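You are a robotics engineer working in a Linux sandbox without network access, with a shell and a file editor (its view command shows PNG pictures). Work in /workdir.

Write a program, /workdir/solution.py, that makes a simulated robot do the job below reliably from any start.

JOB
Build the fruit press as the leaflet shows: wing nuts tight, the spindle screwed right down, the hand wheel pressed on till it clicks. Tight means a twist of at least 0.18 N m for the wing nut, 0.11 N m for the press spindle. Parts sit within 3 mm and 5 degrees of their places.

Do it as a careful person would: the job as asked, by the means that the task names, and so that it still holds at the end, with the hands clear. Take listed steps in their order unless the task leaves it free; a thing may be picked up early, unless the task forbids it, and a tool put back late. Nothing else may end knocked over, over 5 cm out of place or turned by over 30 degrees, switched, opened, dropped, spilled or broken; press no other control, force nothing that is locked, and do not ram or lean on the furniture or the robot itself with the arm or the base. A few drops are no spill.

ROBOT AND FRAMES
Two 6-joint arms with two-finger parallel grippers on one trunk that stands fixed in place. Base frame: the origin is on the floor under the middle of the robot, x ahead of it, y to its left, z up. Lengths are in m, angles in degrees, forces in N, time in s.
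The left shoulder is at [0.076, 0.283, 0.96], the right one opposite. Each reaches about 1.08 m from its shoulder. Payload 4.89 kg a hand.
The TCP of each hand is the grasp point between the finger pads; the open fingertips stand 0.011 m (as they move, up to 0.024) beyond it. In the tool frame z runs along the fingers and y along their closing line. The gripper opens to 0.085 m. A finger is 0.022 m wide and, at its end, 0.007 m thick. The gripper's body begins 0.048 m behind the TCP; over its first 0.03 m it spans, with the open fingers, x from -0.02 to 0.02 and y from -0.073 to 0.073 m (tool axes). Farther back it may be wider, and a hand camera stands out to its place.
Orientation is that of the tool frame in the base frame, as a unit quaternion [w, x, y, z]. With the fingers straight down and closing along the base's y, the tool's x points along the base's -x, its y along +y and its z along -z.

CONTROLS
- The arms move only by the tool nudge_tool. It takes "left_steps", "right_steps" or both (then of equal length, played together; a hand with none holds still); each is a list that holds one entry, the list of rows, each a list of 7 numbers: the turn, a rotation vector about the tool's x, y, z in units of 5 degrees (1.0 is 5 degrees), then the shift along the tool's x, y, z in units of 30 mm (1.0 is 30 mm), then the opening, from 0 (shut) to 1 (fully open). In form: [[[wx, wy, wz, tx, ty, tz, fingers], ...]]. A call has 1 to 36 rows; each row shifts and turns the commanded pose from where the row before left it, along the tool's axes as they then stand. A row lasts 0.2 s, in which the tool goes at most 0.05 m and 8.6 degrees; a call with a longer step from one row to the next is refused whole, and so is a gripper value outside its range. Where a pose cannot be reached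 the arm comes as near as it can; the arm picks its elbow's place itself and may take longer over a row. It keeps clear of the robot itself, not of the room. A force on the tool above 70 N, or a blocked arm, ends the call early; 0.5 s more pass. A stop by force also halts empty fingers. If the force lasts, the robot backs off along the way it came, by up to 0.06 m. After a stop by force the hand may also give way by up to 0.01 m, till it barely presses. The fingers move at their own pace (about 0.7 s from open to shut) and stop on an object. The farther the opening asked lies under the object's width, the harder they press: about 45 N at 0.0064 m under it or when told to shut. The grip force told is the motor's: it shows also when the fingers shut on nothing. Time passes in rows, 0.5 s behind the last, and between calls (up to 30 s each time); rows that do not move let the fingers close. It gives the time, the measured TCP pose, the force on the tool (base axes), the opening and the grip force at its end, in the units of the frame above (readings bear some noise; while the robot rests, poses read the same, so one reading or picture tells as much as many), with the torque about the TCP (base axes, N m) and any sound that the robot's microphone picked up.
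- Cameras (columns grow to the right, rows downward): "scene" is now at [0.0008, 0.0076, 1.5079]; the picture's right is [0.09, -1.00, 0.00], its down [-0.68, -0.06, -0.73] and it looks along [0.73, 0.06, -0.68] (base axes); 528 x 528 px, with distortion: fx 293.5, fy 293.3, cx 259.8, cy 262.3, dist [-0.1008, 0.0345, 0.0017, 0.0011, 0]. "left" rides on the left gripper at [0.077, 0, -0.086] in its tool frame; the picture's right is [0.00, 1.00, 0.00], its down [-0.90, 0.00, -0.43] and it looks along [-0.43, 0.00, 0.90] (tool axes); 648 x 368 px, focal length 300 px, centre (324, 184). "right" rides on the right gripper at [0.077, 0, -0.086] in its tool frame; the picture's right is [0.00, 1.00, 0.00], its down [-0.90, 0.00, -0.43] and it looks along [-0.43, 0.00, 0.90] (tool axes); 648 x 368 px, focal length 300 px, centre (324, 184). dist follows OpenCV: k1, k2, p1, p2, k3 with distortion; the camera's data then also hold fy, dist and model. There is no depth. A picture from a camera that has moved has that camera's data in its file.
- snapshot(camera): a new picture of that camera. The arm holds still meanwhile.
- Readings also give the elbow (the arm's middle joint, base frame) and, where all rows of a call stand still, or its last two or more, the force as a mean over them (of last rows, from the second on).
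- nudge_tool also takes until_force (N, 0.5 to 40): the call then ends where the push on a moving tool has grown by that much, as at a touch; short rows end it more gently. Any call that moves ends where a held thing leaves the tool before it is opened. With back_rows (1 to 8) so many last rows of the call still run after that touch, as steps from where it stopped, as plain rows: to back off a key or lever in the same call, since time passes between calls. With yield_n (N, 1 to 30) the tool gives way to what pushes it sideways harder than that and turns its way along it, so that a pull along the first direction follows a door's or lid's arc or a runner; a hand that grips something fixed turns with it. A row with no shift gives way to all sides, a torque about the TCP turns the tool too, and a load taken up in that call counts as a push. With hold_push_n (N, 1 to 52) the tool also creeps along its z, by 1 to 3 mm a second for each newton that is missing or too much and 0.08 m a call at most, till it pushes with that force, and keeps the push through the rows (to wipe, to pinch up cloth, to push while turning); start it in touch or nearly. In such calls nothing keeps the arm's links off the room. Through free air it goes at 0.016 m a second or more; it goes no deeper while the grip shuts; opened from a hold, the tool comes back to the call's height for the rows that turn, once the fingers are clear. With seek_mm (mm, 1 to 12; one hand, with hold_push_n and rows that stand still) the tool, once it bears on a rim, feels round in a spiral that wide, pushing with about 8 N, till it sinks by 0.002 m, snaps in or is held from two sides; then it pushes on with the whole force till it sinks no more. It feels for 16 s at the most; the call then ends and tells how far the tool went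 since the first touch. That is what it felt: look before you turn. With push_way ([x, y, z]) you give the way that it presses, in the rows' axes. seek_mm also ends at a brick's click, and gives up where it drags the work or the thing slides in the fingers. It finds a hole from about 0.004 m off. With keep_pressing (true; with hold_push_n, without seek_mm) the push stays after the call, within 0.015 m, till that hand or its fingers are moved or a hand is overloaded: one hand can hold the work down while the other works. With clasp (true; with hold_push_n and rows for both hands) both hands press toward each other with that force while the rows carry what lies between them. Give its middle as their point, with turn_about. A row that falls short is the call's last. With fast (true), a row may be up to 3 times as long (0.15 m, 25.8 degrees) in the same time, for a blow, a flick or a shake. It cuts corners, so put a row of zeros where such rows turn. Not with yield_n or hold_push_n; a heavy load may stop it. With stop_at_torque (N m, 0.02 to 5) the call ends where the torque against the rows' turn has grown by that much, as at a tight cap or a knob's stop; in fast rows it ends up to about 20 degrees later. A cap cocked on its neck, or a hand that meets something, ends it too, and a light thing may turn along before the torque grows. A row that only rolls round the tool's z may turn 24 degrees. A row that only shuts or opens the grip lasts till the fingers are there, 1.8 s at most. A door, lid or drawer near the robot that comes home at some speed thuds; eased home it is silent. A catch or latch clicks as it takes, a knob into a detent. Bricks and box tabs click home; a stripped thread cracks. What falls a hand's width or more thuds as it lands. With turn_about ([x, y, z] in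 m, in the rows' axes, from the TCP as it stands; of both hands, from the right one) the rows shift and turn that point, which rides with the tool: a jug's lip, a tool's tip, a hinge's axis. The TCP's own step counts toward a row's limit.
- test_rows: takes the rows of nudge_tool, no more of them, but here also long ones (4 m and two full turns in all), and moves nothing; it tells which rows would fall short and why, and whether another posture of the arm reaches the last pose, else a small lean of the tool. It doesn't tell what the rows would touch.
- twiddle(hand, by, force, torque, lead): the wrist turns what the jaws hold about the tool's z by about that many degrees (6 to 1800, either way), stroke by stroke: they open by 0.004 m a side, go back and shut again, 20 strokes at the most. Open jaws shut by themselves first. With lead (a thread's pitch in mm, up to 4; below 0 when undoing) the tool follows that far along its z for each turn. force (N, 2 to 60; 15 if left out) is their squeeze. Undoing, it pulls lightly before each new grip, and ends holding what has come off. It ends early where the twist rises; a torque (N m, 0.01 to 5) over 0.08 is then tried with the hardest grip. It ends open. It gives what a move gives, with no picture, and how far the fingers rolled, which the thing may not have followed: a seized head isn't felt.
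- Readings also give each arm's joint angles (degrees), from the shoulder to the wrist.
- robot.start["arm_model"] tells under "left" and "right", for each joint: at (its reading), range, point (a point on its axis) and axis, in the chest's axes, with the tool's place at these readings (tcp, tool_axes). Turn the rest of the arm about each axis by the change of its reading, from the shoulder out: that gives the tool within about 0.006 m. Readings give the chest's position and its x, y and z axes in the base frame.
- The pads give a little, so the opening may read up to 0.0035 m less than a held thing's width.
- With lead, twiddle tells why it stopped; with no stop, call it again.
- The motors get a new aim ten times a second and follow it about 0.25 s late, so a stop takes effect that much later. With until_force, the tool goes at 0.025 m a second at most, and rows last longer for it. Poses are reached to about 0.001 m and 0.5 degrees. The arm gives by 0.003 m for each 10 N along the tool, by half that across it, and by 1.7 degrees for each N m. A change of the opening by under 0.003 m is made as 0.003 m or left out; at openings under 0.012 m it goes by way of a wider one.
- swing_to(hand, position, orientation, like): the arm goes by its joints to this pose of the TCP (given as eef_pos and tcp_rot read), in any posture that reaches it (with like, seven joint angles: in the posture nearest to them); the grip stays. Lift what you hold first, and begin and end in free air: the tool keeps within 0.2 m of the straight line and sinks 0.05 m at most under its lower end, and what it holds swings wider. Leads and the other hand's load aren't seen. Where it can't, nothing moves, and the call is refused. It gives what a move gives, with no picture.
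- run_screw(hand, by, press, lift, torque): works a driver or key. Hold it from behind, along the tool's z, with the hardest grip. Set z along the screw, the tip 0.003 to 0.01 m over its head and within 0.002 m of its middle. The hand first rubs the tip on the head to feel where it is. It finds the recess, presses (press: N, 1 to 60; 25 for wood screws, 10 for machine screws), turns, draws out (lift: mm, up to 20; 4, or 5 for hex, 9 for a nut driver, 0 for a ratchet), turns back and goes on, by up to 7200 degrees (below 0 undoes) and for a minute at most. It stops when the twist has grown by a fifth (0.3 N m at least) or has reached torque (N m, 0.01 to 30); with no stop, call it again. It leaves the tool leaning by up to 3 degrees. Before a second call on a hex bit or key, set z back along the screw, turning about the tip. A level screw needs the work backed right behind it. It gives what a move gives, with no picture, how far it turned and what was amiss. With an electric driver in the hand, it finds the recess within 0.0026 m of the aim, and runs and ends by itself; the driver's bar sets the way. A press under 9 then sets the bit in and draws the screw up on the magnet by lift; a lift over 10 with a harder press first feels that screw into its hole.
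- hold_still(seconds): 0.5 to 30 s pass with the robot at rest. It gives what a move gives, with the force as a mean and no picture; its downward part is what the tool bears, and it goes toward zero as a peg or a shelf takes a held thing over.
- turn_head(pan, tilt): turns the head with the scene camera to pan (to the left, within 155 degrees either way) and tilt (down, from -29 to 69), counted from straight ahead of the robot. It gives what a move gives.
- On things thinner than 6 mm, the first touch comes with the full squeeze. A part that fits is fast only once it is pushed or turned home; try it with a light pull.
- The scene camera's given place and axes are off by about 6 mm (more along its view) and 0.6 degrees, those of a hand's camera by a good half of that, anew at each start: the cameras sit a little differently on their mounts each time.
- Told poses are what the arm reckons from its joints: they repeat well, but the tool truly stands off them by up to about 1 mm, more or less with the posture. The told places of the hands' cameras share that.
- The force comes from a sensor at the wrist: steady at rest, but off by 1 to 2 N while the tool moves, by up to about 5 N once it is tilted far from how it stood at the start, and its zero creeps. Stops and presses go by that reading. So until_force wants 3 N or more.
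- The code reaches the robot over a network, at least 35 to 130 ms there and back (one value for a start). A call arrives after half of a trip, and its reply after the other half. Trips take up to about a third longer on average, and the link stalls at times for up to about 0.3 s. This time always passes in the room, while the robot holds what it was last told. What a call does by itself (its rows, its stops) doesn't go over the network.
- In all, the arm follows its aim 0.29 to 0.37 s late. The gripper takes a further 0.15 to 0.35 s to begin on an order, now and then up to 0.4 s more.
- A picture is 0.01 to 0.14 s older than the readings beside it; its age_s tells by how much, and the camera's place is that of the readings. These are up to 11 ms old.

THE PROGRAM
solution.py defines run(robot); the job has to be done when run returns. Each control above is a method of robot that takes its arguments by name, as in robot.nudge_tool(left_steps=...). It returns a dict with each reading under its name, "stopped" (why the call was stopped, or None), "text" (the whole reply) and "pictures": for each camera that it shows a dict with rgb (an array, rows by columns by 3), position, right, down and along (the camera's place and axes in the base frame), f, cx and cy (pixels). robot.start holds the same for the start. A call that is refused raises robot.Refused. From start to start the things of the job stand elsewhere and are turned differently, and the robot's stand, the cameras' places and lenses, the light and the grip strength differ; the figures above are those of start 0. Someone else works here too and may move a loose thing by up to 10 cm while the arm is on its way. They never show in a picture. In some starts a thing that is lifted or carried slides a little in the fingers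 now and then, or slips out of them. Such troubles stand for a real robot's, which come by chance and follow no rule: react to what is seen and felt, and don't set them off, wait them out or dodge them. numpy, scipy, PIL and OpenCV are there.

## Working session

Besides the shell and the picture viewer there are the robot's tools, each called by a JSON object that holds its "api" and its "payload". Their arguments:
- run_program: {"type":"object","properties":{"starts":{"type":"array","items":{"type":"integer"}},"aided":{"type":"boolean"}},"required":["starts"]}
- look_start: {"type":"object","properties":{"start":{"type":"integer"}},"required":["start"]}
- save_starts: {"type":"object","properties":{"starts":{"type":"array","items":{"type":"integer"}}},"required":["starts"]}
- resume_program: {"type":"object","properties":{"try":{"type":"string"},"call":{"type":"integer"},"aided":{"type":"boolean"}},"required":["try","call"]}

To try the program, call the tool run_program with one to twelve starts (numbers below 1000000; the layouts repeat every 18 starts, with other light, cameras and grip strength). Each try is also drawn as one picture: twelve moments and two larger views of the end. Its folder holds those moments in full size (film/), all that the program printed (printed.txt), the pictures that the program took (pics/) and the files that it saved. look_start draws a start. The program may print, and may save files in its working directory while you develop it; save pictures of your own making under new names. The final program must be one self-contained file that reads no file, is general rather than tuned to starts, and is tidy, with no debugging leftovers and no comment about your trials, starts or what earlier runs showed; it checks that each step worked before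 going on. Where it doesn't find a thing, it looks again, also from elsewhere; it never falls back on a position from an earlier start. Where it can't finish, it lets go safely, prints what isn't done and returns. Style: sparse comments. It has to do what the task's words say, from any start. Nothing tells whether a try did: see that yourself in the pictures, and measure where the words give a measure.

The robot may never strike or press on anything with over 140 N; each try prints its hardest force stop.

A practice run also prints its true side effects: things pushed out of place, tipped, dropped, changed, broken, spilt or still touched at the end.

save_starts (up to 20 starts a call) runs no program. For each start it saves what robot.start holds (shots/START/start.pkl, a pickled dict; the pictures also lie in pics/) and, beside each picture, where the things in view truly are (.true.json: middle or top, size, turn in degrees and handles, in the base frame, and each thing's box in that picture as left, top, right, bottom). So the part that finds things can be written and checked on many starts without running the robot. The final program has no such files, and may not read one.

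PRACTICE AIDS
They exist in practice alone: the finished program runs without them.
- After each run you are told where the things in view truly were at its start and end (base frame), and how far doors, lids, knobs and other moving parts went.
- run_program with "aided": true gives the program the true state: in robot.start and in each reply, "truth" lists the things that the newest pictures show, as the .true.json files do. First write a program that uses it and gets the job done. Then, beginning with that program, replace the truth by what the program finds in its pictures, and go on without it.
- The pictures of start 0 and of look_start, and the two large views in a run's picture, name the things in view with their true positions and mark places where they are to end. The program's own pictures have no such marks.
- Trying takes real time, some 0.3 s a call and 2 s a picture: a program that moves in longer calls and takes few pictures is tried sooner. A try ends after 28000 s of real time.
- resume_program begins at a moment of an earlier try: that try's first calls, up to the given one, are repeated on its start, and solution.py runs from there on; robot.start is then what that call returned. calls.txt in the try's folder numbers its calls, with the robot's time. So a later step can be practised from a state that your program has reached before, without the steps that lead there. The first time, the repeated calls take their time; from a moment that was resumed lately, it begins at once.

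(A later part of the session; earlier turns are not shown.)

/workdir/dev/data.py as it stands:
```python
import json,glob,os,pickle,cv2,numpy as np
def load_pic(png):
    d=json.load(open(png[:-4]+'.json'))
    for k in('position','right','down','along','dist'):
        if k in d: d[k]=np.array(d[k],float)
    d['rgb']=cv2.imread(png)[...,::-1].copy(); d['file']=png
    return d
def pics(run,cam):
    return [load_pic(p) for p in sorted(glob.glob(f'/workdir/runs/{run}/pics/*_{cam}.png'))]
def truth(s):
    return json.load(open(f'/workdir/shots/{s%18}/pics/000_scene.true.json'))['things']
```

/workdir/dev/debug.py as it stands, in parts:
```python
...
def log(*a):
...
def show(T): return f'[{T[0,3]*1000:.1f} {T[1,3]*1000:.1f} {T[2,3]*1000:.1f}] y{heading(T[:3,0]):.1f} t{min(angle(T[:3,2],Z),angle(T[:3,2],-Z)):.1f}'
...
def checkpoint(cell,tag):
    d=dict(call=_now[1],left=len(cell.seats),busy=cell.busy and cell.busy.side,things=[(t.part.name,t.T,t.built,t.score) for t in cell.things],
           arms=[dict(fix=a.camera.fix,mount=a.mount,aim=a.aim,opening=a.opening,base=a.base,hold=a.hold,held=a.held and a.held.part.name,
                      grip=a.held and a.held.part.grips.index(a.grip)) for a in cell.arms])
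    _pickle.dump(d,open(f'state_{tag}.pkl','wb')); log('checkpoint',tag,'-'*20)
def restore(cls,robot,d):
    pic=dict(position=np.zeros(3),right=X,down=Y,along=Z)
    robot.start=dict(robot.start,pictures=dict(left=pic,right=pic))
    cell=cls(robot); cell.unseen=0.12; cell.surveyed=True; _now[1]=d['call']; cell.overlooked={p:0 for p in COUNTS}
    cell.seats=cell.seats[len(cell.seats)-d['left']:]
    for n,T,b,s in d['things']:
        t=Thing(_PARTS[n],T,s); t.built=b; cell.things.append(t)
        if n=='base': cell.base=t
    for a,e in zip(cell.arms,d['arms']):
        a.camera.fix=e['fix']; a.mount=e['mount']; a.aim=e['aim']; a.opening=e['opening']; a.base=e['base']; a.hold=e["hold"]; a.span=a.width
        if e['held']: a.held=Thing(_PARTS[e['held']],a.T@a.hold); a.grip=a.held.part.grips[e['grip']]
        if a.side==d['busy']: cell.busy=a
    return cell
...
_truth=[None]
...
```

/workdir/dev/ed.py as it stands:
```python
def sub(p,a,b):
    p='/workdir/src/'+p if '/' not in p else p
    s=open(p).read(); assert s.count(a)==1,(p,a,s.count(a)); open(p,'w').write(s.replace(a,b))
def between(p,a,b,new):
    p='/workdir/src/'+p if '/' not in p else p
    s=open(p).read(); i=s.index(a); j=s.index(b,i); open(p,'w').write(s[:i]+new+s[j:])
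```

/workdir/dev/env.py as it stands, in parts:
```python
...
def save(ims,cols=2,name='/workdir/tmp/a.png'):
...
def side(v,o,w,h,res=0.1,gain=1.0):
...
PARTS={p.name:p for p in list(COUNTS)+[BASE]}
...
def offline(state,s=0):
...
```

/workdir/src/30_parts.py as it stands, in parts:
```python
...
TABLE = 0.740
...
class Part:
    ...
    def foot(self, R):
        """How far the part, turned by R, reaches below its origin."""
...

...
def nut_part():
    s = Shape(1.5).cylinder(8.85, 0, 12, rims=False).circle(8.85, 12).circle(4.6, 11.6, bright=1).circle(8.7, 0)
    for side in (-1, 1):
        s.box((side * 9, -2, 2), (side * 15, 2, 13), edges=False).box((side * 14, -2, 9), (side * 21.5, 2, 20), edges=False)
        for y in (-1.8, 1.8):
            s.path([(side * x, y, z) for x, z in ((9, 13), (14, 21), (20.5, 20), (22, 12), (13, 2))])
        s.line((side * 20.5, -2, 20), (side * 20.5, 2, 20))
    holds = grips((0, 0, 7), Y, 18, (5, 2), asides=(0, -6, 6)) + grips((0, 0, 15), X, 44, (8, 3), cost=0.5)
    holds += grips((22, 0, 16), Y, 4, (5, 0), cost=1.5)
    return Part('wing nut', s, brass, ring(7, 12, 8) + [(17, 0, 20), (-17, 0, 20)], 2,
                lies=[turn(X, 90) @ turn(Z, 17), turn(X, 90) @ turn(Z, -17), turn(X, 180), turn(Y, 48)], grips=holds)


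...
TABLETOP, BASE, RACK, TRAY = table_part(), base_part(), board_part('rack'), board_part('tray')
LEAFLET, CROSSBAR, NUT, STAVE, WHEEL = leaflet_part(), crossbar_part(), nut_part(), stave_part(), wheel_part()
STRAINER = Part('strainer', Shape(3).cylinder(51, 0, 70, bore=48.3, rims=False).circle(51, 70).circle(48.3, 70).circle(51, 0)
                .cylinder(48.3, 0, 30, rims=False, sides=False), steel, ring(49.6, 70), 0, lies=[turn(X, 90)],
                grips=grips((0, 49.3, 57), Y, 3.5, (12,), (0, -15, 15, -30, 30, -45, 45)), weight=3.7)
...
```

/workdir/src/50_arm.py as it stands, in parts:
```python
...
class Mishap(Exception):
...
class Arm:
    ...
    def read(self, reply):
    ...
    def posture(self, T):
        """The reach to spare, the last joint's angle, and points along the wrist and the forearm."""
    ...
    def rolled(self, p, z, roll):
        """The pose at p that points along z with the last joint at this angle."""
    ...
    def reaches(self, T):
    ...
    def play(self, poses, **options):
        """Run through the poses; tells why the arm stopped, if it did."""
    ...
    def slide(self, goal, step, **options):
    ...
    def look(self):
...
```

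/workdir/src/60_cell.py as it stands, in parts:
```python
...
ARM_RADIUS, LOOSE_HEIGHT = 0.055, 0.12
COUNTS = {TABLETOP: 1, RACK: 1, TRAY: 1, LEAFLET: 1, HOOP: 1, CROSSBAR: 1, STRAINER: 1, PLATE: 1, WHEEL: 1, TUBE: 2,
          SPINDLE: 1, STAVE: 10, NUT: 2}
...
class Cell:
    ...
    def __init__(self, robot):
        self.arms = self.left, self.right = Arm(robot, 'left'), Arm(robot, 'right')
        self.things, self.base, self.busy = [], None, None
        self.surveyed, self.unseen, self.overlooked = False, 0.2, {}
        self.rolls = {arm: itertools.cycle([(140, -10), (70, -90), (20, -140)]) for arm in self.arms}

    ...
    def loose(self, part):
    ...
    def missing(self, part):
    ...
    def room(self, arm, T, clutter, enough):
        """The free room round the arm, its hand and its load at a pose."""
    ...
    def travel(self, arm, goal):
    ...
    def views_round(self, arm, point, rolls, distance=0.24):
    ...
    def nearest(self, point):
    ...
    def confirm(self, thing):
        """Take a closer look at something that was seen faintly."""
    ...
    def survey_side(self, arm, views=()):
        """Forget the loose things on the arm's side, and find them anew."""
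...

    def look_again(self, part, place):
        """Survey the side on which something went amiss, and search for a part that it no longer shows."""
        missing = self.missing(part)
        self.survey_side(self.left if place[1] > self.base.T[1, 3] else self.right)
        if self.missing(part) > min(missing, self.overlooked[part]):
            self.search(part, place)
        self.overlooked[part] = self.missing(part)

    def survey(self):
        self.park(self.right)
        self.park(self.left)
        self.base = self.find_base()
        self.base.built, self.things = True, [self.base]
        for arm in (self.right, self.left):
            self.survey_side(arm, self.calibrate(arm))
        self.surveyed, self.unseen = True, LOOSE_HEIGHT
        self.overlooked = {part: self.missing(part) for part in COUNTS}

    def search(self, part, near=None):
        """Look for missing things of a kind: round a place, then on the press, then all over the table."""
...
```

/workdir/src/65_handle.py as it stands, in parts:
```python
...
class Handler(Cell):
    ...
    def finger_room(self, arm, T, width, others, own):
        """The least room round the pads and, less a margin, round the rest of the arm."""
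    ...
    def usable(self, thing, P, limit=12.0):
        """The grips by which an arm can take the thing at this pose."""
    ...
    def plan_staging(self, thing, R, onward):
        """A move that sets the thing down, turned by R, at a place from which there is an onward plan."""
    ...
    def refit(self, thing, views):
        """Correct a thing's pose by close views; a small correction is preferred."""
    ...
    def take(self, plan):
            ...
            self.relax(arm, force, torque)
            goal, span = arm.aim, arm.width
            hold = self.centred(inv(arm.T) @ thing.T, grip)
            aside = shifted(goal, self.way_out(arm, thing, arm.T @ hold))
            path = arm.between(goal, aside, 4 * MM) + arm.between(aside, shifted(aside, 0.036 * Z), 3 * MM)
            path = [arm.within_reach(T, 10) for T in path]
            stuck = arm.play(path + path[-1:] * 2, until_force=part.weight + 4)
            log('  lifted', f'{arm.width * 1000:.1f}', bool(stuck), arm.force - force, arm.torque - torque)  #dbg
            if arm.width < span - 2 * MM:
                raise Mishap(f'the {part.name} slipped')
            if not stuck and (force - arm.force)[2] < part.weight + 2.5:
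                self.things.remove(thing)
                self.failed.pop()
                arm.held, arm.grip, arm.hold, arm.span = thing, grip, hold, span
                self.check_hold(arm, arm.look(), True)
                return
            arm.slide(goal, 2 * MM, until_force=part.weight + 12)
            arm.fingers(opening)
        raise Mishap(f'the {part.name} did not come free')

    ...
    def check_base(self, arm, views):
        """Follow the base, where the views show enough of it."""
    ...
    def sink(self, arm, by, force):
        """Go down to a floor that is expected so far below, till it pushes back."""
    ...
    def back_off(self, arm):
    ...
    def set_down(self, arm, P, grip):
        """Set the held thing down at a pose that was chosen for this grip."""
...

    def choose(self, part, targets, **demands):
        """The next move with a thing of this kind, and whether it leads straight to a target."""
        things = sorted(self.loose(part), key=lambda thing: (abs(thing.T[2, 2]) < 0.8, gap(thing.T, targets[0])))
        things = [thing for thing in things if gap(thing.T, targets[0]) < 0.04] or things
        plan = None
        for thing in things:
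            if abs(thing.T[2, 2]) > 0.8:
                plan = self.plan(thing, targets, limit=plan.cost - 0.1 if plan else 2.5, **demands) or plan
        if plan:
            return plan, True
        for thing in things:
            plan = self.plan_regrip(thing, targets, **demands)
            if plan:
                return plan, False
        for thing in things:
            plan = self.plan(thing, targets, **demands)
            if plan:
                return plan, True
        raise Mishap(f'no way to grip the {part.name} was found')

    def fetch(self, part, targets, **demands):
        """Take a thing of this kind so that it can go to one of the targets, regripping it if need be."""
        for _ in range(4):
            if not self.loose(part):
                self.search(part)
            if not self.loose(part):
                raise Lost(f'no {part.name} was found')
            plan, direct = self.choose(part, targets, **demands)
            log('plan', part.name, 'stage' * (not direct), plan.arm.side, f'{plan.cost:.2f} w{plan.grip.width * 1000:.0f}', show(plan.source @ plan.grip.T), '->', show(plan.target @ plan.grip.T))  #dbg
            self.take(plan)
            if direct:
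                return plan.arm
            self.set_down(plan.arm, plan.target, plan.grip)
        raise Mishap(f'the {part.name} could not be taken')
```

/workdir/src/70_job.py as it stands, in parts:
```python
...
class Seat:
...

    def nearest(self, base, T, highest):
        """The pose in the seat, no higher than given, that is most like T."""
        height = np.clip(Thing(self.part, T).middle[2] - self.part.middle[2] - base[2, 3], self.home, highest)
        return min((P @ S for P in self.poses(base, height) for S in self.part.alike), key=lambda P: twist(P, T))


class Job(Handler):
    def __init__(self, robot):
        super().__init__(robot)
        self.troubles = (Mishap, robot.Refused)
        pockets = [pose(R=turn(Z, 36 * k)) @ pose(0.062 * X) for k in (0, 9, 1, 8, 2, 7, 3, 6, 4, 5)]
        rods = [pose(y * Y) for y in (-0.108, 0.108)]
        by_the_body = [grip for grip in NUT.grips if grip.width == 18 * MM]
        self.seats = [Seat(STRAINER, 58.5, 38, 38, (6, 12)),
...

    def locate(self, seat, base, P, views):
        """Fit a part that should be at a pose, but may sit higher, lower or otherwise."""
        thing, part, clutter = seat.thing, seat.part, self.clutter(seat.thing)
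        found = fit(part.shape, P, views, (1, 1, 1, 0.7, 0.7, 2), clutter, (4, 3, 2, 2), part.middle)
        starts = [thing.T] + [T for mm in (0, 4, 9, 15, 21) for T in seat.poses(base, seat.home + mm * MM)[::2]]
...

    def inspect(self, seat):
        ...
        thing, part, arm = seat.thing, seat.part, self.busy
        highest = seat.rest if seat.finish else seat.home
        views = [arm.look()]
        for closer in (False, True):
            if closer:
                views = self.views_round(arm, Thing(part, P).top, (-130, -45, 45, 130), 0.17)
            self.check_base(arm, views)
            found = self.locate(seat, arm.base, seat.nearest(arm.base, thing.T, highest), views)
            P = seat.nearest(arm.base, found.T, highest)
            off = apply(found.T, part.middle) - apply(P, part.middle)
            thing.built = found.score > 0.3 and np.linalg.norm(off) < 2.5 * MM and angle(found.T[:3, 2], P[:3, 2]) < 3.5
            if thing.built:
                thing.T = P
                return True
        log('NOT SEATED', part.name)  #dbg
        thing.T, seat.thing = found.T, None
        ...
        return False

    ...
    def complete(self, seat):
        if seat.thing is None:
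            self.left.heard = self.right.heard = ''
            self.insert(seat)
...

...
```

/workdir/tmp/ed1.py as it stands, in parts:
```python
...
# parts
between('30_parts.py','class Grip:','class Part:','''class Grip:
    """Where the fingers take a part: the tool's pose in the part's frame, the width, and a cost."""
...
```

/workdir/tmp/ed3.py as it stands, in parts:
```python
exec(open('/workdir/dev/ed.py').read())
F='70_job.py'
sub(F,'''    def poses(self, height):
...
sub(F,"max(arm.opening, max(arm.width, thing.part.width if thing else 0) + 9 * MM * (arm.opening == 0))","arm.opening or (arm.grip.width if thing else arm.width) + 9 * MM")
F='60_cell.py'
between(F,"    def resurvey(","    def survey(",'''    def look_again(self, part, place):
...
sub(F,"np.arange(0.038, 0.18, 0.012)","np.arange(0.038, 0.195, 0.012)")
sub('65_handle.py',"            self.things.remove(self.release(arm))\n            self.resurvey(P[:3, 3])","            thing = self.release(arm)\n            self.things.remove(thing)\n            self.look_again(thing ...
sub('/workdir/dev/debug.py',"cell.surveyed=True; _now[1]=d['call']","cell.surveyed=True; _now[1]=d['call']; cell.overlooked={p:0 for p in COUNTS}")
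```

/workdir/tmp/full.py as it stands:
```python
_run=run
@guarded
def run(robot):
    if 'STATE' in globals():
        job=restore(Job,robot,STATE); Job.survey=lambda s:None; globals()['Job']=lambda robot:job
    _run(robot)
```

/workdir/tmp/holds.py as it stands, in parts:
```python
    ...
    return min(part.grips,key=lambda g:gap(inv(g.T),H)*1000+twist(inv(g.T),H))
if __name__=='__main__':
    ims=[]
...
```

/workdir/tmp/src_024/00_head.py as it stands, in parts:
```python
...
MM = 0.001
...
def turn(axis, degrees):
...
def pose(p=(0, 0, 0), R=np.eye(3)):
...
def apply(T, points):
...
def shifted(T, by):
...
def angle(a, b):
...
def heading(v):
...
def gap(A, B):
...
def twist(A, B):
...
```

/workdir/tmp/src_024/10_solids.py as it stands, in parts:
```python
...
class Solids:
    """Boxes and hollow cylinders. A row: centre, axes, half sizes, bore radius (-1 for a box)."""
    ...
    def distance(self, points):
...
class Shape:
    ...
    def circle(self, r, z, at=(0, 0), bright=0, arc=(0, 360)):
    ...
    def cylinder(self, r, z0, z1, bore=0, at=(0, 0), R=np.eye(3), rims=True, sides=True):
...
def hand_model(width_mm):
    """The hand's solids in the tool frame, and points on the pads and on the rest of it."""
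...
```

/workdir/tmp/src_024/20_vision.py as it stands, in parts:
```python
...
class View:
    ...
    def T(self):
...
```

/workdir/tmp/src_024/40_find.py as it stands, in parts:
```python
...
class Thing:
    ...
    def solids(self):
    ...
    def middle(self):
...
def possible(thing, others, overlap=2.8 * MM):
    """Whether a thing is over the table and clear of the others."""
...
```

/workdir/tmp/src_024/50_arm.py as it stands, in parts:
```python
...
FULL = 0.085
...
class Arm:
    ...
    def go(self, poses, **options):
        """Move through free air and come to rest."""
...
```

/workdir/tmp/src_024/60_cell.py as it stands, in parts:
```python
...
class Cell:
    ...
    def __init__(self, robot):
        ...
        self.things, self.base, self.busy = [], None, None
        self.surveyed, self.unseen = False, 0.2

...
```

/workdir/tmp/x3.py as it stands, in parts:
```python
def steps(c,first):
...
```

```bash
cd /workdir; cat > tmp/ed4.py <<'EOF'
exec(open('/workdir/dev/ed.py').read())
F='60_cell.py'
between(F,"    def look_again(","    def survey(",'''    def look_again(self, part, place):
        """Survey the side on which something went amiss, and search for a part that isn't found so."""
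        self.survey_side(self.left if place[1] > self.base.T[1, 3] else self.right)
        if self.missing(part):
            self.search(part, place)

''')
sub(F,"        self.overlooked = {part: self.missing(part) for part in COUNTS}\n","")
sub(F,"self.surveyed, self.unseen, self.overlooked = False, 0.2, {}","self.surveyed, self.unseen = False, 0.2")
sub('/workdir/dev/debug.py',"; cell.overlooked={p:0 for p in COUNTS}","")
sub('30_parts.py',"cylinder(8.85, 0, 12, rims=False)","cylinder(8.85, 0, 12, bore=4.2, rims=False)")
F='70_job.py'
between(F,"    def nearest(self, base","\n\nclass Job",'''    def nearest(self, base, T):
        """The pose in the seat, or on the way down its thread, that is most like T."""
        height = Thing(self.part, T).middle[2] - self.part.middle[2] - base[2, 3]
        poses = self.poses(base, np.clip(height, self.home, self.rest if self.finish else self.home))
        return min((P @ S for P in poses for S in self.part.alike), key=lambda P: twist(P, T))

    def holds(self, base, T):
        P = self.nearest(base, T)
        return np.linalg.norm(Thing(self.part, T).middle - Thing(self.part, P).middle) < 2.5 * MM and angle(T[:3, 2], P[:3, 2]) < 3.5
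''')
between(F,"        highest = seat.rest if seat.finish else seat.home\n        views","        log('NOT SEATED'",'''        for closer in (False, True):
            P = seat.nearest(arm.base, thing.T)
            views = self.views_round(arm, Thing(part, P).top, (-130, -45, 45, 130), 0.17) if closer else [arm.look()]
            self.check_base(arm, views)
            found = self.locate(seat, arm.base, seat.nearest(arm.base, thing.T), views)
            thing.built = found.score > 0.3 and seat.holds(arm.base, found.T)
            if thing.built:
                thing.T = seat.nearest(arm.base, found.T)
                return True
''')
sub(F,"            P = seat.nearest(arm.base, thing.T)\n            views = self.views_round(arm, Thing(part, P).top,","            views = self.views_round(arm, thing.top,")
sub(F,'''    def locate(self, seat, base, P, views):
        """Fit a part that should be at a pose, but may sit higher, lower or otherwise."""
        thing, part, clutter = seat.thing, seat.part, self.clutter(seat.thing)
''','''    def locate(self, seat, base, views):
        """Fit a part that should be in its seat, but may have stuck above it."""
        thing, part, clutter = seat.thing, seat.part, self.clutter(seat.thing)
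        P = seat.nearest(base, thing.T)
''')
sub(F,"self.locate(seat, arm.base, seat.nearest(arm.base, thing.T), views)","self.locate(seat, arm.base, views)")
sub(F,'''        if seat.thing is None:
            self.left.heard''','''        seat.thing = seat.thing or next((t for t in self.loose(seat.part) if seat.holds(self.base.T, t.T)), None)
        if seat.thing is None:
            self.left.heard''')
F='65_handle.py'
sub(F,'''            if arm.width < span - 2 * MM:
                raise Mishap(f'the {part.name} slipped')
''','''            if arm.width < span - 2 * MM:
                if arm.width > 1.2 * MM:
                    arm.slide(goal, 2 * MM, until_force=3)
                raise Mishap(f'the {part.name} slipped')
''')
EOF
python tmp/ed4.py; cat > tmp/mc.py <<'EOF'
exec(open('/workdir/dev/env.py').read())
# random lying staves in recorded layouts
seed=int(sys.argv[1]); N=int(sys.argv[2]); rng=np.random.default_rng(seed); out=[]
for it in range(N):
    s=int(rng.choice([0,1,2,3,4,5,7,8]))
    c=offline(f'/workdir/runs/023_start{s}/state_survey.pkl',s); c.busy=c.left
    c.things=[t for t in c.things if t.part not in (STAVE,STRAINER)]
    c.left.width=c.right.width=FULL
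    for k,seat in enumerate(c.seats[:10]):
        t=Thing(seat.part,seat.poses(c.base.T,seat.home)[0]); t.built=True; c.things.append(t)
    seat=c.seats[10]; tg=seat.poses(c.base.T,seat.rest)
    while True:
        R=turn(Z,rng.uniform(0,360))@STAVE.lies[int(rng.random()<.75)]
        p=np.array([rng.uniform(.6,1.04),c.base.T[1,3]+rng.uniform(0,.52),TABLE])
        P=pose(p-(R@STAVE.middle)*[1,1,0]+Z*STAVE.foot(R),R); sk=apply(P,STAVE.skin); ok=False
        for h in (0,.0102):
            if c.clutter().room(sk+(h+.0005)*Z,.01)>0 and c.clutter().distance((p+h*Z)[None])[0]<.001+(h==0): ok=True; break
        if ok and c.clutter().room(sk+(h+.006)*Z,.01)>.003: break
    st=Thing(STAVE,shifted(P,h*Z)); c.things.append(st); t0=time.time(); steps=[]
    for k in range(4):
        try: m,direct=c.choose(STAVE,tg,entry=.02,grips=None)
        except Mishap: steps.append('NONE'); break
        steps.append(f"{'D' if direct else 's'}{m.cost:.1f} t{angle((m.source@m.grip.T)[:3,2],-Z):.0f}")
        if direct: break
        st.T=m.target
    print(s,(p*1000).round(),'flat' if abs(R[2,0])>.9 else 'edge',f'h{h*1000:.0f} dir{heading(R[:,2])%180:.0f}',steps,f'{time.time()-t0:.0f}s',flush=True)
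    if 'NONE' in steps: pickle.dump((s,[(t.part.name,t.T,t.built) for t in c.things]),open(f'/workdir/tmp/none_{seed}_{it}.pkl','wb'))
EOF
export OMP_NUM_THREADS=1; (timeout 500 python tmp/mc.py 1 30 > tmp/mc1.txt 2>&1 &) ; timeout 500 python tmp/mc.py 2 30 > tmp/mc2.txt 2>&1; sleep 5; cat tmp/mc1.txt tmp/mc2.txt
```

```text
3 [1004.  127.  740.] flat h0 dir100 ['NONE'] 0s
4 [946. 302. 740.] flat h0 dir115 ['s6.4 t20', 's3.5 t30', 'D0.1 t0'] 5s
4 [976. 650. 740.] flat h0 dir69 ['s6.9 t20', 's3.5 t30', 'D0.1 t0'] 4s
7 [954. 623. 740.] flat h0 dir77 ['s3.3 t40', 'D0.1 t0'] 0s
8 [628. 599. 740.] edge h0 dir166 ['s2.1 t60', 'D0.0 t0'] 1s
1 [603. 356. 740.] flat h0 dir64 ['s3.1 t50', 'D0.1 t0'] 0s
4 [839. 304. 740.] flat h0 dir112 ['NONE'] 0s
3 [648. 212. 740.] flat h0 dir161 ['s3.3 t40', 'D0.0 t0'] 1s
3 [854. 612. 740.] flat h0 dir113 ['s3.1 t50', 'D0.1 t0'] 0s
2 [658. 424. 740.] flat h0 dir176 ['s3.4 t30', 'D0.0 t0'] 0s
2 [772. 668. 740.] edge h0 dir173 ['s2.0 t60', 'D0.1 t0'] 0s
7 [689. 636. 740.] edge h0 dir52 ['s2.2 t30', 'D0.0 t0'] 0s
5 [817. 581. 740.] flat h0 dir1 ['s3.3 t40', 'D0.1 t0'] 0s
7 [734. 641. 740.] flat h0 dir146 ['s3.2 t50', 'D0.1 t0'] 0s
3 [612. 339. 740.] edge h0 dir41 ['s1.9 t60', 'D0.0 t0'] 0s
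2 [656. 277. 740.] flat h0 dir134 ['s3.2 t50', 'D0.1 t0'] 1s
1 [659. 244. 740.] flat h0 dir78 ['NONE'] 0s
4 [610. 263. 740.] edge h0 dir34 ['s1.9 t60', 'D0.1 t0'] 1s
5 [609. 119. 740.] flat h0 dir56 ['s3.1 t50', 'D0.1 t0'] 1s
2 [964. 193. 740.] flat h0 dir114 ['NONE'] 0s
2 [749. 230. 740.] edge h0 dir77 ['s1.8 t60', 'D0.0 t0'] 1s
0 [641. 390. 740.] flat h0 dir41 ['s3.1 t50', 'D0.1 t0'] 0s
4 [946. 678. 740.] edge h0 dir102 ['s4.8 t20', 's1.9 t60', 'D0.1 t0'] 2s
4 [629. 288. 740.] edge h0 dir36 ['s2.0 t60', 'D0.1 t0'] 1s
8 [1017.  508.  740.] flat h0 dir90 ['NONE'] 0s
2 [623. 271. 740.] flat h0 dir31 ['s3.1 t50', 'D0.1 t0'] 1s
8 [630. 212. 740.] flat h0 dir50 ['s3.1 t50', 'D0.1 t0'] 1s
1 [928. 286. 740.] edge h0 dir12 ['s4.4 t0', 's2.2 t30', 'D0.1 t0'] 4s
5 [623. 507. 740.] edge h0 dir103 ['s1.8 t60', 'D0.0 t0'] 0s
7 [644. 370. 740.] flat h0 dir41 ['s3.2 t50', 'D0.1 t0'] 0s
7 [640. 434. 740.] edge h0 dir17 ['s2.2 t45', 'D0.1 t0'] 1s
2 [624. 304. 740.] flat h0 dir82 ['s3.1 t50', 'D0.1 t0'] 0s
1 [740. 700. 740.] edge h0 dir51 ['s2.5 t30', 'D0.1 t0'] 0s
5 [647. 131. 740.] flat h0 dir170 ['s3.2 t50', 'D0.0 t0'] 0s
8 [617. 535. 740.] flat h0 dir78 ['s3.1 t50', 'D0.1 t0'] 0s
1 [967. 272. 740.] flat h0 dir41 ['s6.4 t10', 's3.1 t50', 'D0.1 t0'] 6s
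2 [822. 649. 740.] flat h0 dir176 ['s3.5 t30', 'D0.1 t0'] 0s
3 [604. 537. 740.] flat h0 dir5 ['s3.5 t30', 'D0.1 t0'] 0s
4 [870. 247. 740.] edge h0 dir109 ['NONE'] 0s
0 [866. 565. 740.] edge h0 dir56 ['s2.4 t30', 'D0.1 t0'] 0s
7 [914. 222. 740.] flat h0 dir138 ['NONE'] 0s
0 [646.  63. 740.] flat h0 dir18 ['s3.2 t50', 'D0.1 t0'] 1s
0 [1026.  552.  740.] flat h0 dir115 ['NONE'] 0s
8 [718. 305. 740.] edge h0 dir176 ['s2.1 t30', 'D0.1 t0'] 1s
4 [649. 304. 740.] edge h0 dir175 ['s2.2 t30', 'D0.1 t0'] 1s
3 [1024.  114.  740.] edge h0 dir114 ['NONE'] 0s
5 [928.  98. 740.] flat h0 dir85 ['NONE'] 0s
7 [605. 586. 740.] flat h0 dir84 ['s3.1 t50', 'D0.1 t0'] 0s
1 [639. 298. 740.] flat h0 dir61 ['s3.1 t50', 'D0.1 t0'] 0s
8 [890. 655. 740.] flat h0 dir9 ['s3.4 t30', 'D0.1 t0'] 0s
1 [670. 313. 740.] flat h0 dir57 ['s6.1 t20', 's3.1 t50', 'D0.1 t0'] 3s
2 [801. 305. 740.] edge h0 dir20 ['s2.1 t30', 'D0.1 t0'] 1s
4 [626. 352. 740.] flat h0 dir96 ['s3.1 t50', 'D0.1 t0'] 1s
3 [925. 200. 740.] flat h0 dir116 ['s4.2 t30', 'D0.1 t0'] 0s
5 [973. 102. 740.] flat h0 dir121 ['NONE'] 0s
2 [1016.  218.  740.] flat h0 dir142 ['NONE'] 0s
1 [919. 275. 740.] flat h0 dir25 ['s6.4 t0', 's3.1 t50', 'D0.1 t0'] 5s
3 [1003.  585.  740.] flat h0 dir82 ['s3.6 t40', 'D0.0 t0'] 0s
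4 [973. 545. 740.] flat h0 dir97 ['NONE'] 0s
3 [921. 163. 740.] flat h0 dir118 ['s3.6 t40', 'D0.1 t0'] 0s
```

```bash
cd /workdir; cat > tmp/ed5.py <<'EOF'
exec(open('/workdir/dev/ed.py').read())
F='65_handle.py'
sub(F,"    def choose(self,",'''    def plan_drag(self, thing):
        """An arm, a pose with its shut fingers on top of a lying thing, and a shift to where the thing can be gripped."""
        others, skin, pads = self.clutter(thing), apply(thing.T, thing.part.skin), hand_model(0)[1]

        def free(arm, T):
            return arm.reaches(T) and self.finger_room(arm, T, 0, others, Solids()) > 3 * MM

        touches = []
        for lean, arm, way, roll in itertools.product((0, 12, 24, 36), self.arms, range(0, 360, 45), range(-150, 151, 30)):
            T = arm.rolled(thing.top, turn(turn(Z, way) @ X, lean) @ -Z, roll)
            tips = apply(T, pads)
            T = shifted(T, thing.top - tips[tips[:, 2] < tips[:, 2].min() + MM].mean(0))
            if (lean or not way) and all(free(arm, Q) for Q in (T, shifted(T, 0.015 * Z), shifted(T, 0.03 * Z))):
                touches.append((arm, T))
        for limit, length, way in itertools.product((0.9, 12.0), np.arange(0.03, 0.2, 0.02), range(0, 360, 15)) if touches else ():
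            shifts = np.linspace(0.1, 1, 10)[:, None] * (turn(Z, way) @ X * length)
            if all(others.room(skin + shift + 2 * MM * Z, MM) > 0 for shift in shifts) and all(
                    any(self.usable(thing, shifted(thing.T, k * shifts[-1]), limit)) for k in (0.8, 1)):
                for arm, T in touches:
                    if all(free(arm, shifted(T, shift)) for shift in shifts):
                        return arm, T, shifts[-1]
        return None

    def drag(self, thing, arm, T, shift):
        log('drag', arm.side, show(T), shift)  #dbg
        arm.opening, before = 0, thing.top
        self.travel(arm, shifted(T, 0.03 * Z))
        self.refit(thing, [arm.look()])
        arm.go(arm.between(arm.aim, shifted(T, thing.top - before + 5 * MM * Z), 4 * MM), until_force=5)
        self.sink(arm, 5 * MM, 3)
        arm.play([arm.aim] * 3 + arm.between(arm.aim, shifted(arm.aim, shift), 3 * MM), hold_push_n=6,
                 push_way=(-arm.aim[2, :3]).tolist())
        self.back_off(arm)
        arm.opening = FULL
        self.things.remove(thing)
        thing = self.confirm(Thing(thing.part, shifted(thing.T, shift)))
        self.things += [thing] if thing else []

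    def make_room(self, thing):
        """Drag a thing that can't be gripped where it lies, or take a neighbour away; tells whether that was possible."""
        move = self.plan_drag(thing) if thing.part is STAVE and abs(thing.T[2, 2]) < 0.3 else None
        if move:
            self.drag(thing, *move)
            return True
        skin = apply(thing.T, thing.part.skin)
        neighbours = {other: other.solids.room(skin, 0.1) for other in self.things if other.part.grips and not other.built}
        for other in sorted(neighbours, key=neighbours.get):
            if other is not thing and neighbours[other] < 0.1:
                plan = self.plan_staging(other, np.eye(3), lambda P: gap(P, thing.T) > 0.2 and self.plan(other, [P], limit=3.0, at=P))
                if plan:
                    log('clearing', other.part.name)  #dbg
                    self.take(plan)
                    self.set_down(plan.arm, plan.target, plan.grip)
                    return True
        return False

    def choose(self,''')
sub(F,'''        raise Mishap(f'no way to grip the {part.name} was found')

''','''        return None, False

''')
sub(F,"        for _ in range(4):\n            if not self.loose(part):\n                self.search","        for _ in range(7):\n            if not self.loose(part):\n                self.search")
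sub(F,'''            plan, direct = self.choose(part, targets, **demands)
''','''            plan, direct = self.choose(part, targets, **demands)
            if plan is None:
                if any(self.make_room(thing) for thing in self.loose(part)):
                    continue
                raise Mishap(f'no way to grip the {part.name} was found')
''')
s=open('/workdir/tmp/mc.py').read()
s=s.replace('''    for k in range(4):
        try: m,direct=c.choose(STAVE,tg,entry=.02,grips=None)
        except Mishap: steps.append('NONE'); break
''','''    def drag(thing,arm,T,shift): steps.append(f'drag {arm.side[0]} t{angle(T[:3,2],-Z):.0f} {(shift*1000).round()[:2]}'); thing.T=shifted(thing.T,shift)
    def take(plan): steps.append('clear '+plan.thing.part.name); plan.thing.T=plan.target
    c.drag=drag; c.take=take; c.set_down=lambda *a:None
    for k in range(7):
        m,direct=c.choose(STAVE,tg,entry=.02,grips=None)
        if m is None:
            if c.make_room(st): continue
            steps.append('NONE'); break
''').replace("    print(s,","    if len(steps)!=2: print(s,")
open('/workdir/tmp/mc.py','w').write(s)
EOF
python tmp/ed5.py; rm tmp/none_*; export OMP_NUM_THREADS=1; (timeout 550 python tmp/mc.py 1 80 > tmp/mc1.txt 2>&1 &) ; timeout 550 python tmp/mc.py 2 80 > tmp/mc2.txt 2>&1; sleep 5; cat tmp/mc1.txt tmp/mc2.txt | grep -E "drag|NONE|clear|Error"
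```

```text
3 [1004.  127.  740.] flat h0 dir100 ['NONE'] 0s
4 [839. 304. 740.] flat h0 dir112 ['drag l t0 [30.  0.]', 's6.4 t20', 's3.5 t30', 'D0.1 t0'] 6s
1 [659. 244. 740.] flat h0 dir78 ['NONE'] 0s
2 [964. 193. 740.] flat h0 dir114 ['drag l t12 [29.  8.]', 's3.4 t40', 'D0.1 t0'] 1s
8 [1003.  252.  740.] flat h0 dir80 ['drag l t12 [-43.  25.]', 's6.7 t10', 's3.3 t50', 'D0.1 t0'] 6s
7 [998. 173. 740.] edge h0 dir50 ['NONE'] 0s
2 [944. 172. 740.] flat h0 dir7 ['NONE'] 0s
2 [948. 362. 740.] edge h10 dir28 ['drag l t24 [-29.  -8.]', 's4.9 t20', 's2.2 t30', 'D0.1 t0'] 5s
3 [897. 139. 740.] edge h0 dir129 ['drag l t0 [26. 15.]', 's4.4 t0', 's1.8 t60', 'D0.0 t0'] 4s
1 [976. 668. 740.] flat h0 dir103 ['drag l t12 [-55.  95.]', 's3.5 t50', 'D0.1 t0'] 1s
4 [870. 247. 740.] edge h0 dir109 ['drag l t0 [30.  0.]', 's2.5 t30', 'D0.1 t0'] 1s
7 [914. 222. 740.] flat h0 dir138 ['drag l t0 [30.  0.]', 's6.5 t20', 's3.4 t50', 'D0.0 t0'] 10s
0 [1026.  552.  740.] flat h0 dir115 ['drag l t24 [-26.  15.]', 's3.4 t50', 'D0.1 t0'] 0s
3 [1024.  114.  740.] edge h0 dir114 ['NONE'] 0s
5 [928.  98. 740.] flat h0 dir85 ['NONE'] 0s
5 [973. 102. 740.] flat h0 dir121 ['drag l t36 [ 0. 30.]', 's3.7 t30', 'D0.1 t0'] 1s
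2 [1016.  218.  740.] flat h0 dir142 ['NONE'] 0s
4 [973. 545. 740.] flat h0 dir97 ['drag l t12 [ -0. -30.]', 's7.1 t20', 's3.5 t30', 'D0.1 t0'] 5s
5 [948.  97. 740.] flat h0 dir16 ['drag l t12 [ 8. 29.]', 's6.8 t10', 's3.3 t50', 'D0.1 t0'] 4s
8 [957. 227. 740.] flat h0 dir131 ['drag l t12 [30.  0.]', 's3.8 t30', 'D0.1 t0'] 1s
1 [859. 314. 740.] flat h0 dir141 ['drag l t0 [30.  0.]', 's6.2 t10', 's3.1 t50', 'D0.1 t0'] 7s
2 [877. 274. 740.] flat h0 dir141 ['drag l t24 [90.  0.]', 's3.4 t30', 'D0.0 t0'] 2s
7 [1007.  182.  740.] flat h0 dir173 ['NONE'] 0s
0 [730. 301. 740.] edge h10 dir77 ['drag l t0 [-8. 29.]', 's2.1 t30', 'D0.1 t0'] 1s
7 [1033.  596.  740.] flat h0 dir117 ['drag l t24 [-48.  13.]', 's3.3 t50', 'D0.1 t0'] 1s
5 [855. 216. 740.] edge h0 dir6 ['drag l t12 [30.  0.]', 's4.8 t10', 's2.2 t30', 'D0.1 t0'] 4s
0 [794.  77. 740.] flat h0 dir6 ['NONE'] 1s
```

```bash
cd /workdir; cat > tmp/nv.py <<'EOF'
exec(open('/workdir/dev/env.py').read())
def load(f):
    s,th=pickle.load(open(f,'rb')); c=offline(f'/workdir/runs/023_start{s}/state_survey.pkl',s); c.busy=c.left; c.left.width=c.right.width=FULL
    c.things=[]
    for n,T,b in th:
        t=Thing(PARTS[n],T); t.built=b; c.things.append(t)
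        if n=='base': c.base=t
    return c,c.things[-1]
if __name__=='__main__':
  ims=[]
  for f in sorted(glob.glob('/workdir/tmp/none_*.pkl')):
    c,st=load(f); im=np.full((400,330,3),255,np.uint8)
    for t in c.things:
        if t.part is TABLETOP: continue
        p=t.solids.skin(5*MM) if t.part is not LEAFLET else t.solids.skin(12*MM)
        for q in p[np.argsort(p[:,2])]:
            h=min(255,int((q[2]-TABLE)*1400)); cv2.circle(im,(int((q[0]-.55)*500),int((.6-q[1])*500)),1,(255,0,0) if t is st else (200-h*3//4,200-h*3//4,max(200-h,h)),-1)
    cv2.putText(im,f[18:-4],(3,14),0,.5,(0,0,0),1); ims.append(im)
  save(ims,5)
EOF
python tmp/nv.py
```

```text
(no output)
```

View /workdir/tmp/a.png

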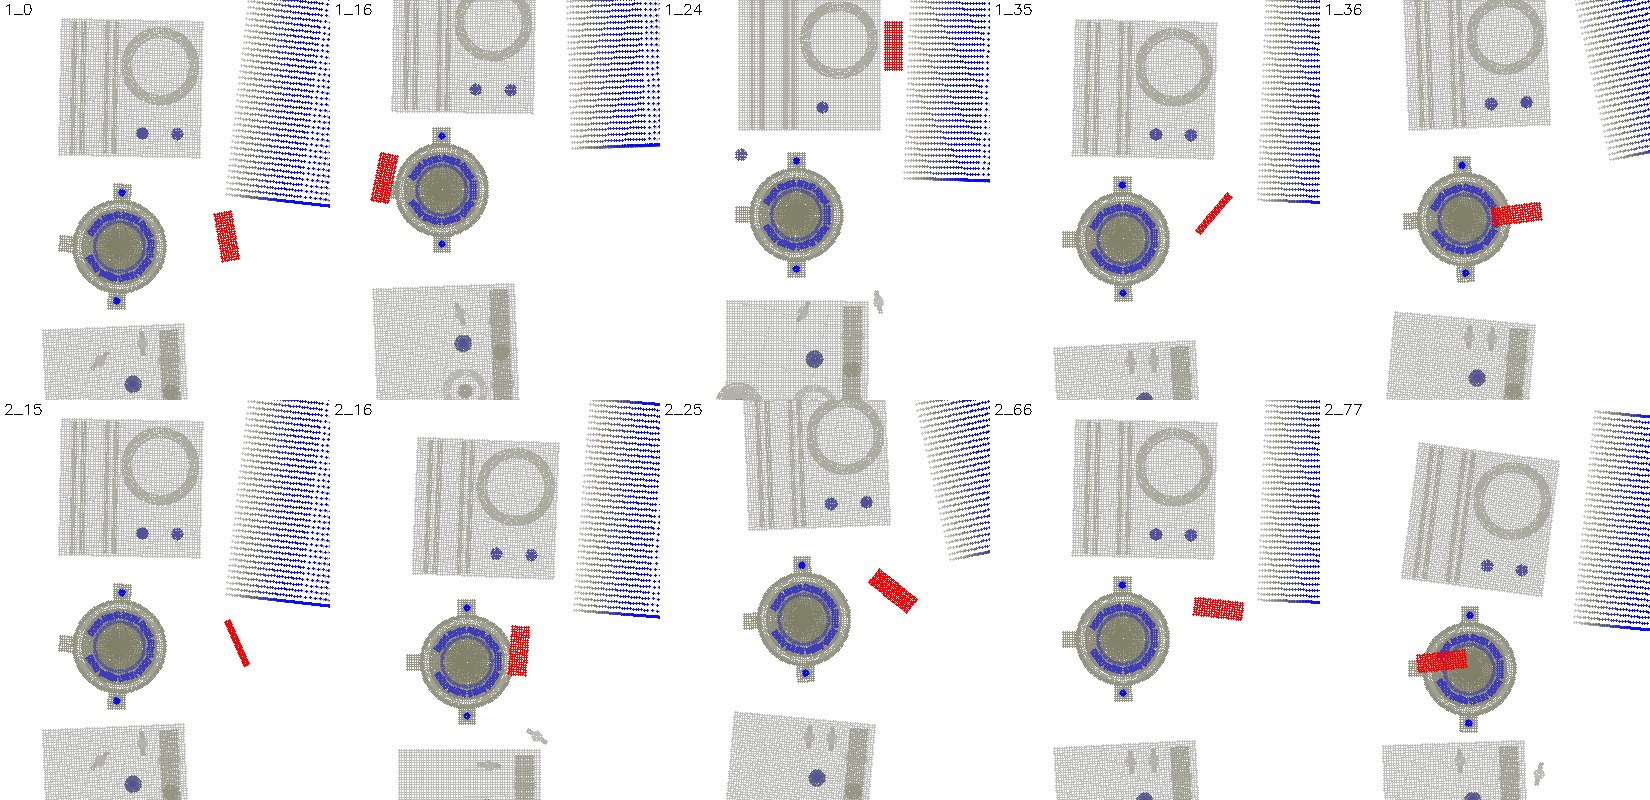

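```bash
cd /workdir; cat > tmp/t2.py <<'EOF'
exec(open('/workdir/tmp/nv.py').read().split("if __name__")[0])
import collections
for n in ('1_0','1_35','2_15','2_25','2_66','1_24'):
    c,thing=load(f'/workdir/tmp/none_{n}.pkl'); arm=c.left
    others, skin, pads = c.clutter(thing), apply(thing.T, thing.part.skin), hand_model(0)[1]
    C=collections.Counter()
    for lean, way, roll in itertools.product((0, 12, 24, 36,48), range(0, 360, 45), range(-150, 151, 30)):
        T = arm.rolled(thing.top, turn(turn(Z, way) @ X, lean) @ -Z, roll)
        tips = apply(T, pads)
        T = shifted(T, thing.top - tips[tips[:, 2] < tips[:, 2].min() + MM].mean(0))
        if not arm.reaches(T): continue
        _,p,r=hand_model(0)
        C[lean,way,'ok' if c.finger_room(arm,T,0,others,Solids())>3*MM else 'spine' if others.room(arm.posture(T)[2], 0.08) - ARM_RADIUS - 8 * MM<3*MM else 'hand']+=1
    print(n,dict(C))
EOF
python tmp/t2.py
```

```text
1_0 {(24, 225, 'spine'): 11, (24, 270, 'spine'): 11, (36, 225, 'spine'): 11, (36, 270, 'spine'): 11, (48, 225, 'spine'): 11, (48, 270, 'spine'): 11, (48, 315, 'spine'): 2}
1_35 {(24, 225, 'spine'): 11, (24, 270, 'spine'): 11, (24, 315, 'ok'): 2, (36, 225, 'spine'): 11, (36, 270, 'spine'): 11, (36, 315, 'spine'): 11, (48, 225, 'ok'): 8, (48, 225, 'hand'): 3, (48, 270, 'spine'): 11, (48, 315, 'spine'): 11}
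2_15 {(24, 270, 'ok'): 2, (36, 225, 'spine'): 11, (36, 270, 'spine'): 11, (48, 225, 'spine'): 11, (48, 270, 'spine'): 11}
2_25 {(24, 225, 'spine'): 11, (24, 270, 'spine'): 11, (36, 225, 'spine'): 11, (36, 270, 'spine'): 11, (36, 315, 'spine'): 11, (48, 225, 'ok'): 9, (48, 225, 'hand'): 2, (48, 270, 'spine'): 11, (48, 315, 'spine'): 11}
2_66 {(24, 225, 'spine'): 11, (24, 270, 'spine'): 11, (36, 225, 'spine'): 11, (36, 270, 'spine'): 11, (36, 315, 'spine'): 11, (48, 225, 'spine'): 4, (48, 225, 'hand'): 3, (48, 225, 'ok'): 4, (48, 270, 'spine'): 11, (48, 315, 'spine'): 11}
1_24 {(12, 270, 'ok'): 11, (24, 225, 'ok'): 11, (24, 270, 'ok'): 11, (24, 315, 'ok'): 11, (36, 225, 'hand'): 6, (36, 225, 'ok'): 5, (36, 270, 'hand'): 8, (36, 270, 'ok'): 3, (36, 315, 'ok'): 5, (36, 315, 'hand'): 6, (48, 225, 'hand'): 10, (48, 225, 'ok'): 1, (48, 270, 'hand'): 11, (48, 315, 'spine'): 11}
```

```bash
cd /workdir; python - <<'EOF'
p='dev/debug.py'; s=open(p).read()
s=s.replace("""log('checkpoint',tag,'-'*20)""","""log('checkpoint',tag,'-'*20)
    if tag!='survey' and tag>=12 and _truth[0]:
        T={t['name']:t for t in _truth[0]}; b=T.get('press base')
        if b:
            R=turn(Z,b['yaw']+90); o=np.r_[b['centre'][:2],.74]+R@[.0125,0,0]
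            log('  TRUE base',((o-cell.base.T[:3,3])*1000).round(1),*[f"| {n} {((np.array(T[n]['centre'])-o)*1000).round(1)} t{T[n]['tilt']}" for n in ('pulp strainer','pressing plate','top hoop','crossbar') if n in T and np.linalg.norm((np.array(T[n]['centre'])-o)[:2])<.03])""")
open(p,'w').write(s)
EOF
python dev/build.py; python -m pyflakes solution.py 2>&1 | head; grep -n "checkpoint\|TROUBLE" runs/023_start5/log.txt | tail -8;  python dev/build.py tmp/full.py runs/023_start5/state_10.pkl; sed -n '/def insert/,/def upright/p;/def recover/,/def persist/p' src/70_job.py
```

```text
1960 lines
python3.13: No module named pyflakes
196:646 #260 checkpoint 8 --------------------
215:689 #281 checkpoint 9 --------------------
233:742 #301 checkpoint 10 --------------------
239:760 #308 TROUBLE Mishap('the stave was not gripped')
253:843 #343 TROUBLE Mishap('no way to grip the stave was found')
264:922 #377 TROUBLE Mishap('no way to grip the stave was found')
275:999 #411 TROUBLE Mishap('no way to grip the stave was found')
291:1074 #445 TROUBLE Mishap('no way to grip the stave was found')
call 301
2072 lines
    def insert(self, seat):
        part, entry, slack = seat.part, seat.mouth - seat.rest, 0
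        arm = self.fetch(part, seat.poses(self.base.T, seat.rest), entry=entry, grips=seat.grips)
        for _ in range(4):
            targets = [P @ S for P in seat.poses(self.base.T, seat.rest) for S in part.alike]
            target = self.best_pose(arm, part, arm.grip, targets, self.clutter() + slab(TABLE), entry + 8 * MM, 12.0)[1]
            if target is None:
                raise Mishap(f'the {part.name} has to be gripped anew')
            if self.line_up(arm, inv(self.base.T) @ target, entry):
                if self.push_in(arm, seat, slack) or not self.lift_out(arm, seat.mouth + 0.012 - self.height(arm)):
                    break
                slack = min(entry / 2, 0.01)
        else:
            raise Mishap(f'the {part.name} did not go in')
        if part is NUT:
            self.start_thread(arm)
        seat.thing = arm.held
        self.release(arm)

    def locate(self, seat, base, views):
        """Fit a part that should be in its seat, but may have stuck above it."""
        thing, part, clutter = seat.thing, seat.part, self.clutter(seat.thing)
        P = seat.nearest(base, thing.T)
        found = fit(part.shape, P, views, (1, 1, 1, 0.7, 0.7, 2), clutter, (4, 3, 2, 2), part.middle)
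        starts = [thing.T] + [T for mm in (0, 4, 9, 15, 21) for T in seat.poses(base, seat.home + mm * MM)[::2]]
        others = [fit(part.shape, T, views, (2.5, 2.5, 3, 3, 3, 12 if part is NUT else 3), clutter, (7, 5, 3, 2, 2), part.middle)
                  for T in starts]
        other = max(others, key=lambda f: f.support)
        log('  locate', part.name, f'{found.score:.2f} {other.score:.2f} | {found.support:.2f} {other.support:.2f} n{found.count}', diff(P, found.T), diff(P, other.T) if other.support > found.support else '', versus(part, P))  #dbg
        return other if other.support > found.support + 0.07 else found

    def inspect(self, seat):
        """Whether the seat's part is seen to sit there. If not, it counts as loose or lost."""
        thing, part, arm = seat.thing, seat.part, self.busy
        for closer in (False, True):
            views = self.views_round(arm, thing.top, (-130, -45, 45, 130), 0.17) if closer else [arm.look()]
            self.check_base(arm, views)
            found = self.locate(seat, arm.base, views)
            thing.built = found.score > 0.3 and seat.holds(arm.base, found.T)
            if thing.built:
                thing.T = seat.nearest(arm.base, found.T)
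                return True
        log('NOT SEATED', part.name)  #dbg
        thing.T, seat.thing = found.T, None
        if found.score < LIKELY:
            self.things.remove(thing)
            self.look_again(part, thing.middle)
        return False

    def at_home(self, seat):
        return self.inspect(seat) and seat.thing.T[2, 3] - self.base.T[2, 3] < seat.home + 2.5 * MM

    def upright(self, arm, tip, width, wound=0):
    def recover(self, trouble, seat):
        """Free the hand, and learn anew where things are."""
        log('TROUBLE', repr(trouble))  #dbg
        arm = self.busy or self.left
        thing, place = arm.held, arm.T[:3, 3]
        over = thing and np.linalg.norm((arm.T @ arm.hold - arm.base @ seat.at)[:2, 3]) < 0.03
        if thing and not arm.emptied and not (isinstance(trouble, Slipped) and over and self.height(arm) < seat.mouth + 2 * MM):
            self.lift_out(arm, 0.03)
            if isinstance(trouble, BaseMoved):
                self.relocate_base()
            return self.put_away(arm)
        arm.held = None
        arm.fingers(arm.opening or (arm.grip.width if thing else arm.width) + 9 * MM)
        if over:
            seat.thing, thing.T = thing, arm.T @ arm.hold
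            self.things.append(thing)
        self.back_off(arm)
        if isinstance(trouble, BaseMoved):
            self.relocate_base()
        if seat.thing:
            seat.thing.built = False
        else:
            self.look_again(seat.part, place)

    def complete(self, seat):
        seat.thing = seat.thing or next((t for t in self.loose(seat.part) if seat.holds(self.base.T, t.T)), None)
        if seat.thing is None:
            self.left.heard = self.right.heard = ''
            self.insert(seat)
        return (seat.thing.built or self.inspect(seat)) and (seat.finish is None or seat.finish(seat))

    def persist(self, step, seat=None):
```

```bash
cd /workdir; python - <<'EOF'
exec(open('/workdir/dev/ed.py').read())
F='70_job.py'
sub(F,"over = thing and np.linalg","over = thing and thing.part is seat.part and np.linalg")
sub(F,"            self.look_again(seat.part, place)","            self.look_again((thing or seat).part, place)")
EOF
python dev/build.py tmp/full.py runs/023_start5/state_10.pkl
```

```text
call 301
2072 lines
```

{"api": "resume_program", "payload": {"try": "023_start5", "call": 301, "aided": true}}

```text
start 5: the program ran to its end; ended at 2069 s after 526 calls; force stops 0; side effects: none; picture: runs/025_start5/film.png
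truly, at the start (base frame, m): press base middle [0.812, 0.076, 0.834], turned -90.0 degrees; oak stave middle [0.761, 0.493, 0.797], turned -92.0 degrees; oak stave middle [0.759, 0.44, 0.797], turned -92.0 degrees; oak stave middle [0.839, 0.561, 0.787], turned -41.0 degrees; oak stave middle [0.95, 0.22, 0.787], turned -179.0 degrees; oak stave middle [0.975, 0.307, 0.755], turned -130.0 degrees; oak stave middle [0.756, 0.551, 0.787], turned 175.0 degrees; oak stave middle [0.682, 0.359, 0.787], turned -141.0 degrees; oak stave middle [0.822, 0.384, 0.797], turned -92.0 degrees; oak stave middle [0.848, 0.274, 0.797], turned -107.0 degrees; oak stave middle [1.021, 0.088, 0.787], turned 112.0 degrees; pulp strainer middle [0.747, -0.148, 0.785], turned -25.0 degrees; top hoop middle [0.921, 0.425, 0.76], turned -92.0 degrees; pressing plate middle [0.722, -0.386, 0.785], turned 45.0 degrees; crossbar middle [0.94, -0.235, 0.776], turned -90.0 degrees; spacer tube middle [0.883, 0.292, 0.802], turned -92.0 degrees
truly, at the end (base frame, m): press base middle [0.811, 0.076, 0.834], turned -90.0 degrees; oak stave middle [0.843, 0.135, 0.825], turned 162.0 degrees; oak stave middle [0.804, 0.135, 0.825], turned 19.0 degrees; oak stave middle [0.774, 0.04, 0.825], turned 126.0 degrees; oak stave middle [0.762, 0.076, 0.825], turned -90.0 degrees; oak stave middle [0.804, 0.017, 0.825], turned 162.0 degrees; oak stave middle [0.874, 0.113, 0.825], turned 126.0 degrees; oak stave middle [0.874, 0.039, 0.825], turned -126.0 degrees; oak stave middle [0.886, 0.076, 0.825], turned -90.0 degrees; oak stave middle [0.773, 0.112, 0.825], turned -126.0 degrees; pulp strainer middle [0.823, 0.076, 0.813], turned -11.0 degrees; top hoop middle [0.824, 0.076, 0.869], turned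 -122.0 degrees; pressing plate middle [0.822, 0.075, 0.851], turned 135.0 degrees; crossbar middle [0.824, 0.076, 0.911], turned -90.0 degrees; spacer tube middle [0.824, 0.184, 0.844], turned -107.0 degrees; spacer tube middle [0.824, -0.031, 0.844], turned 43.0 degrees
The press is built.
```

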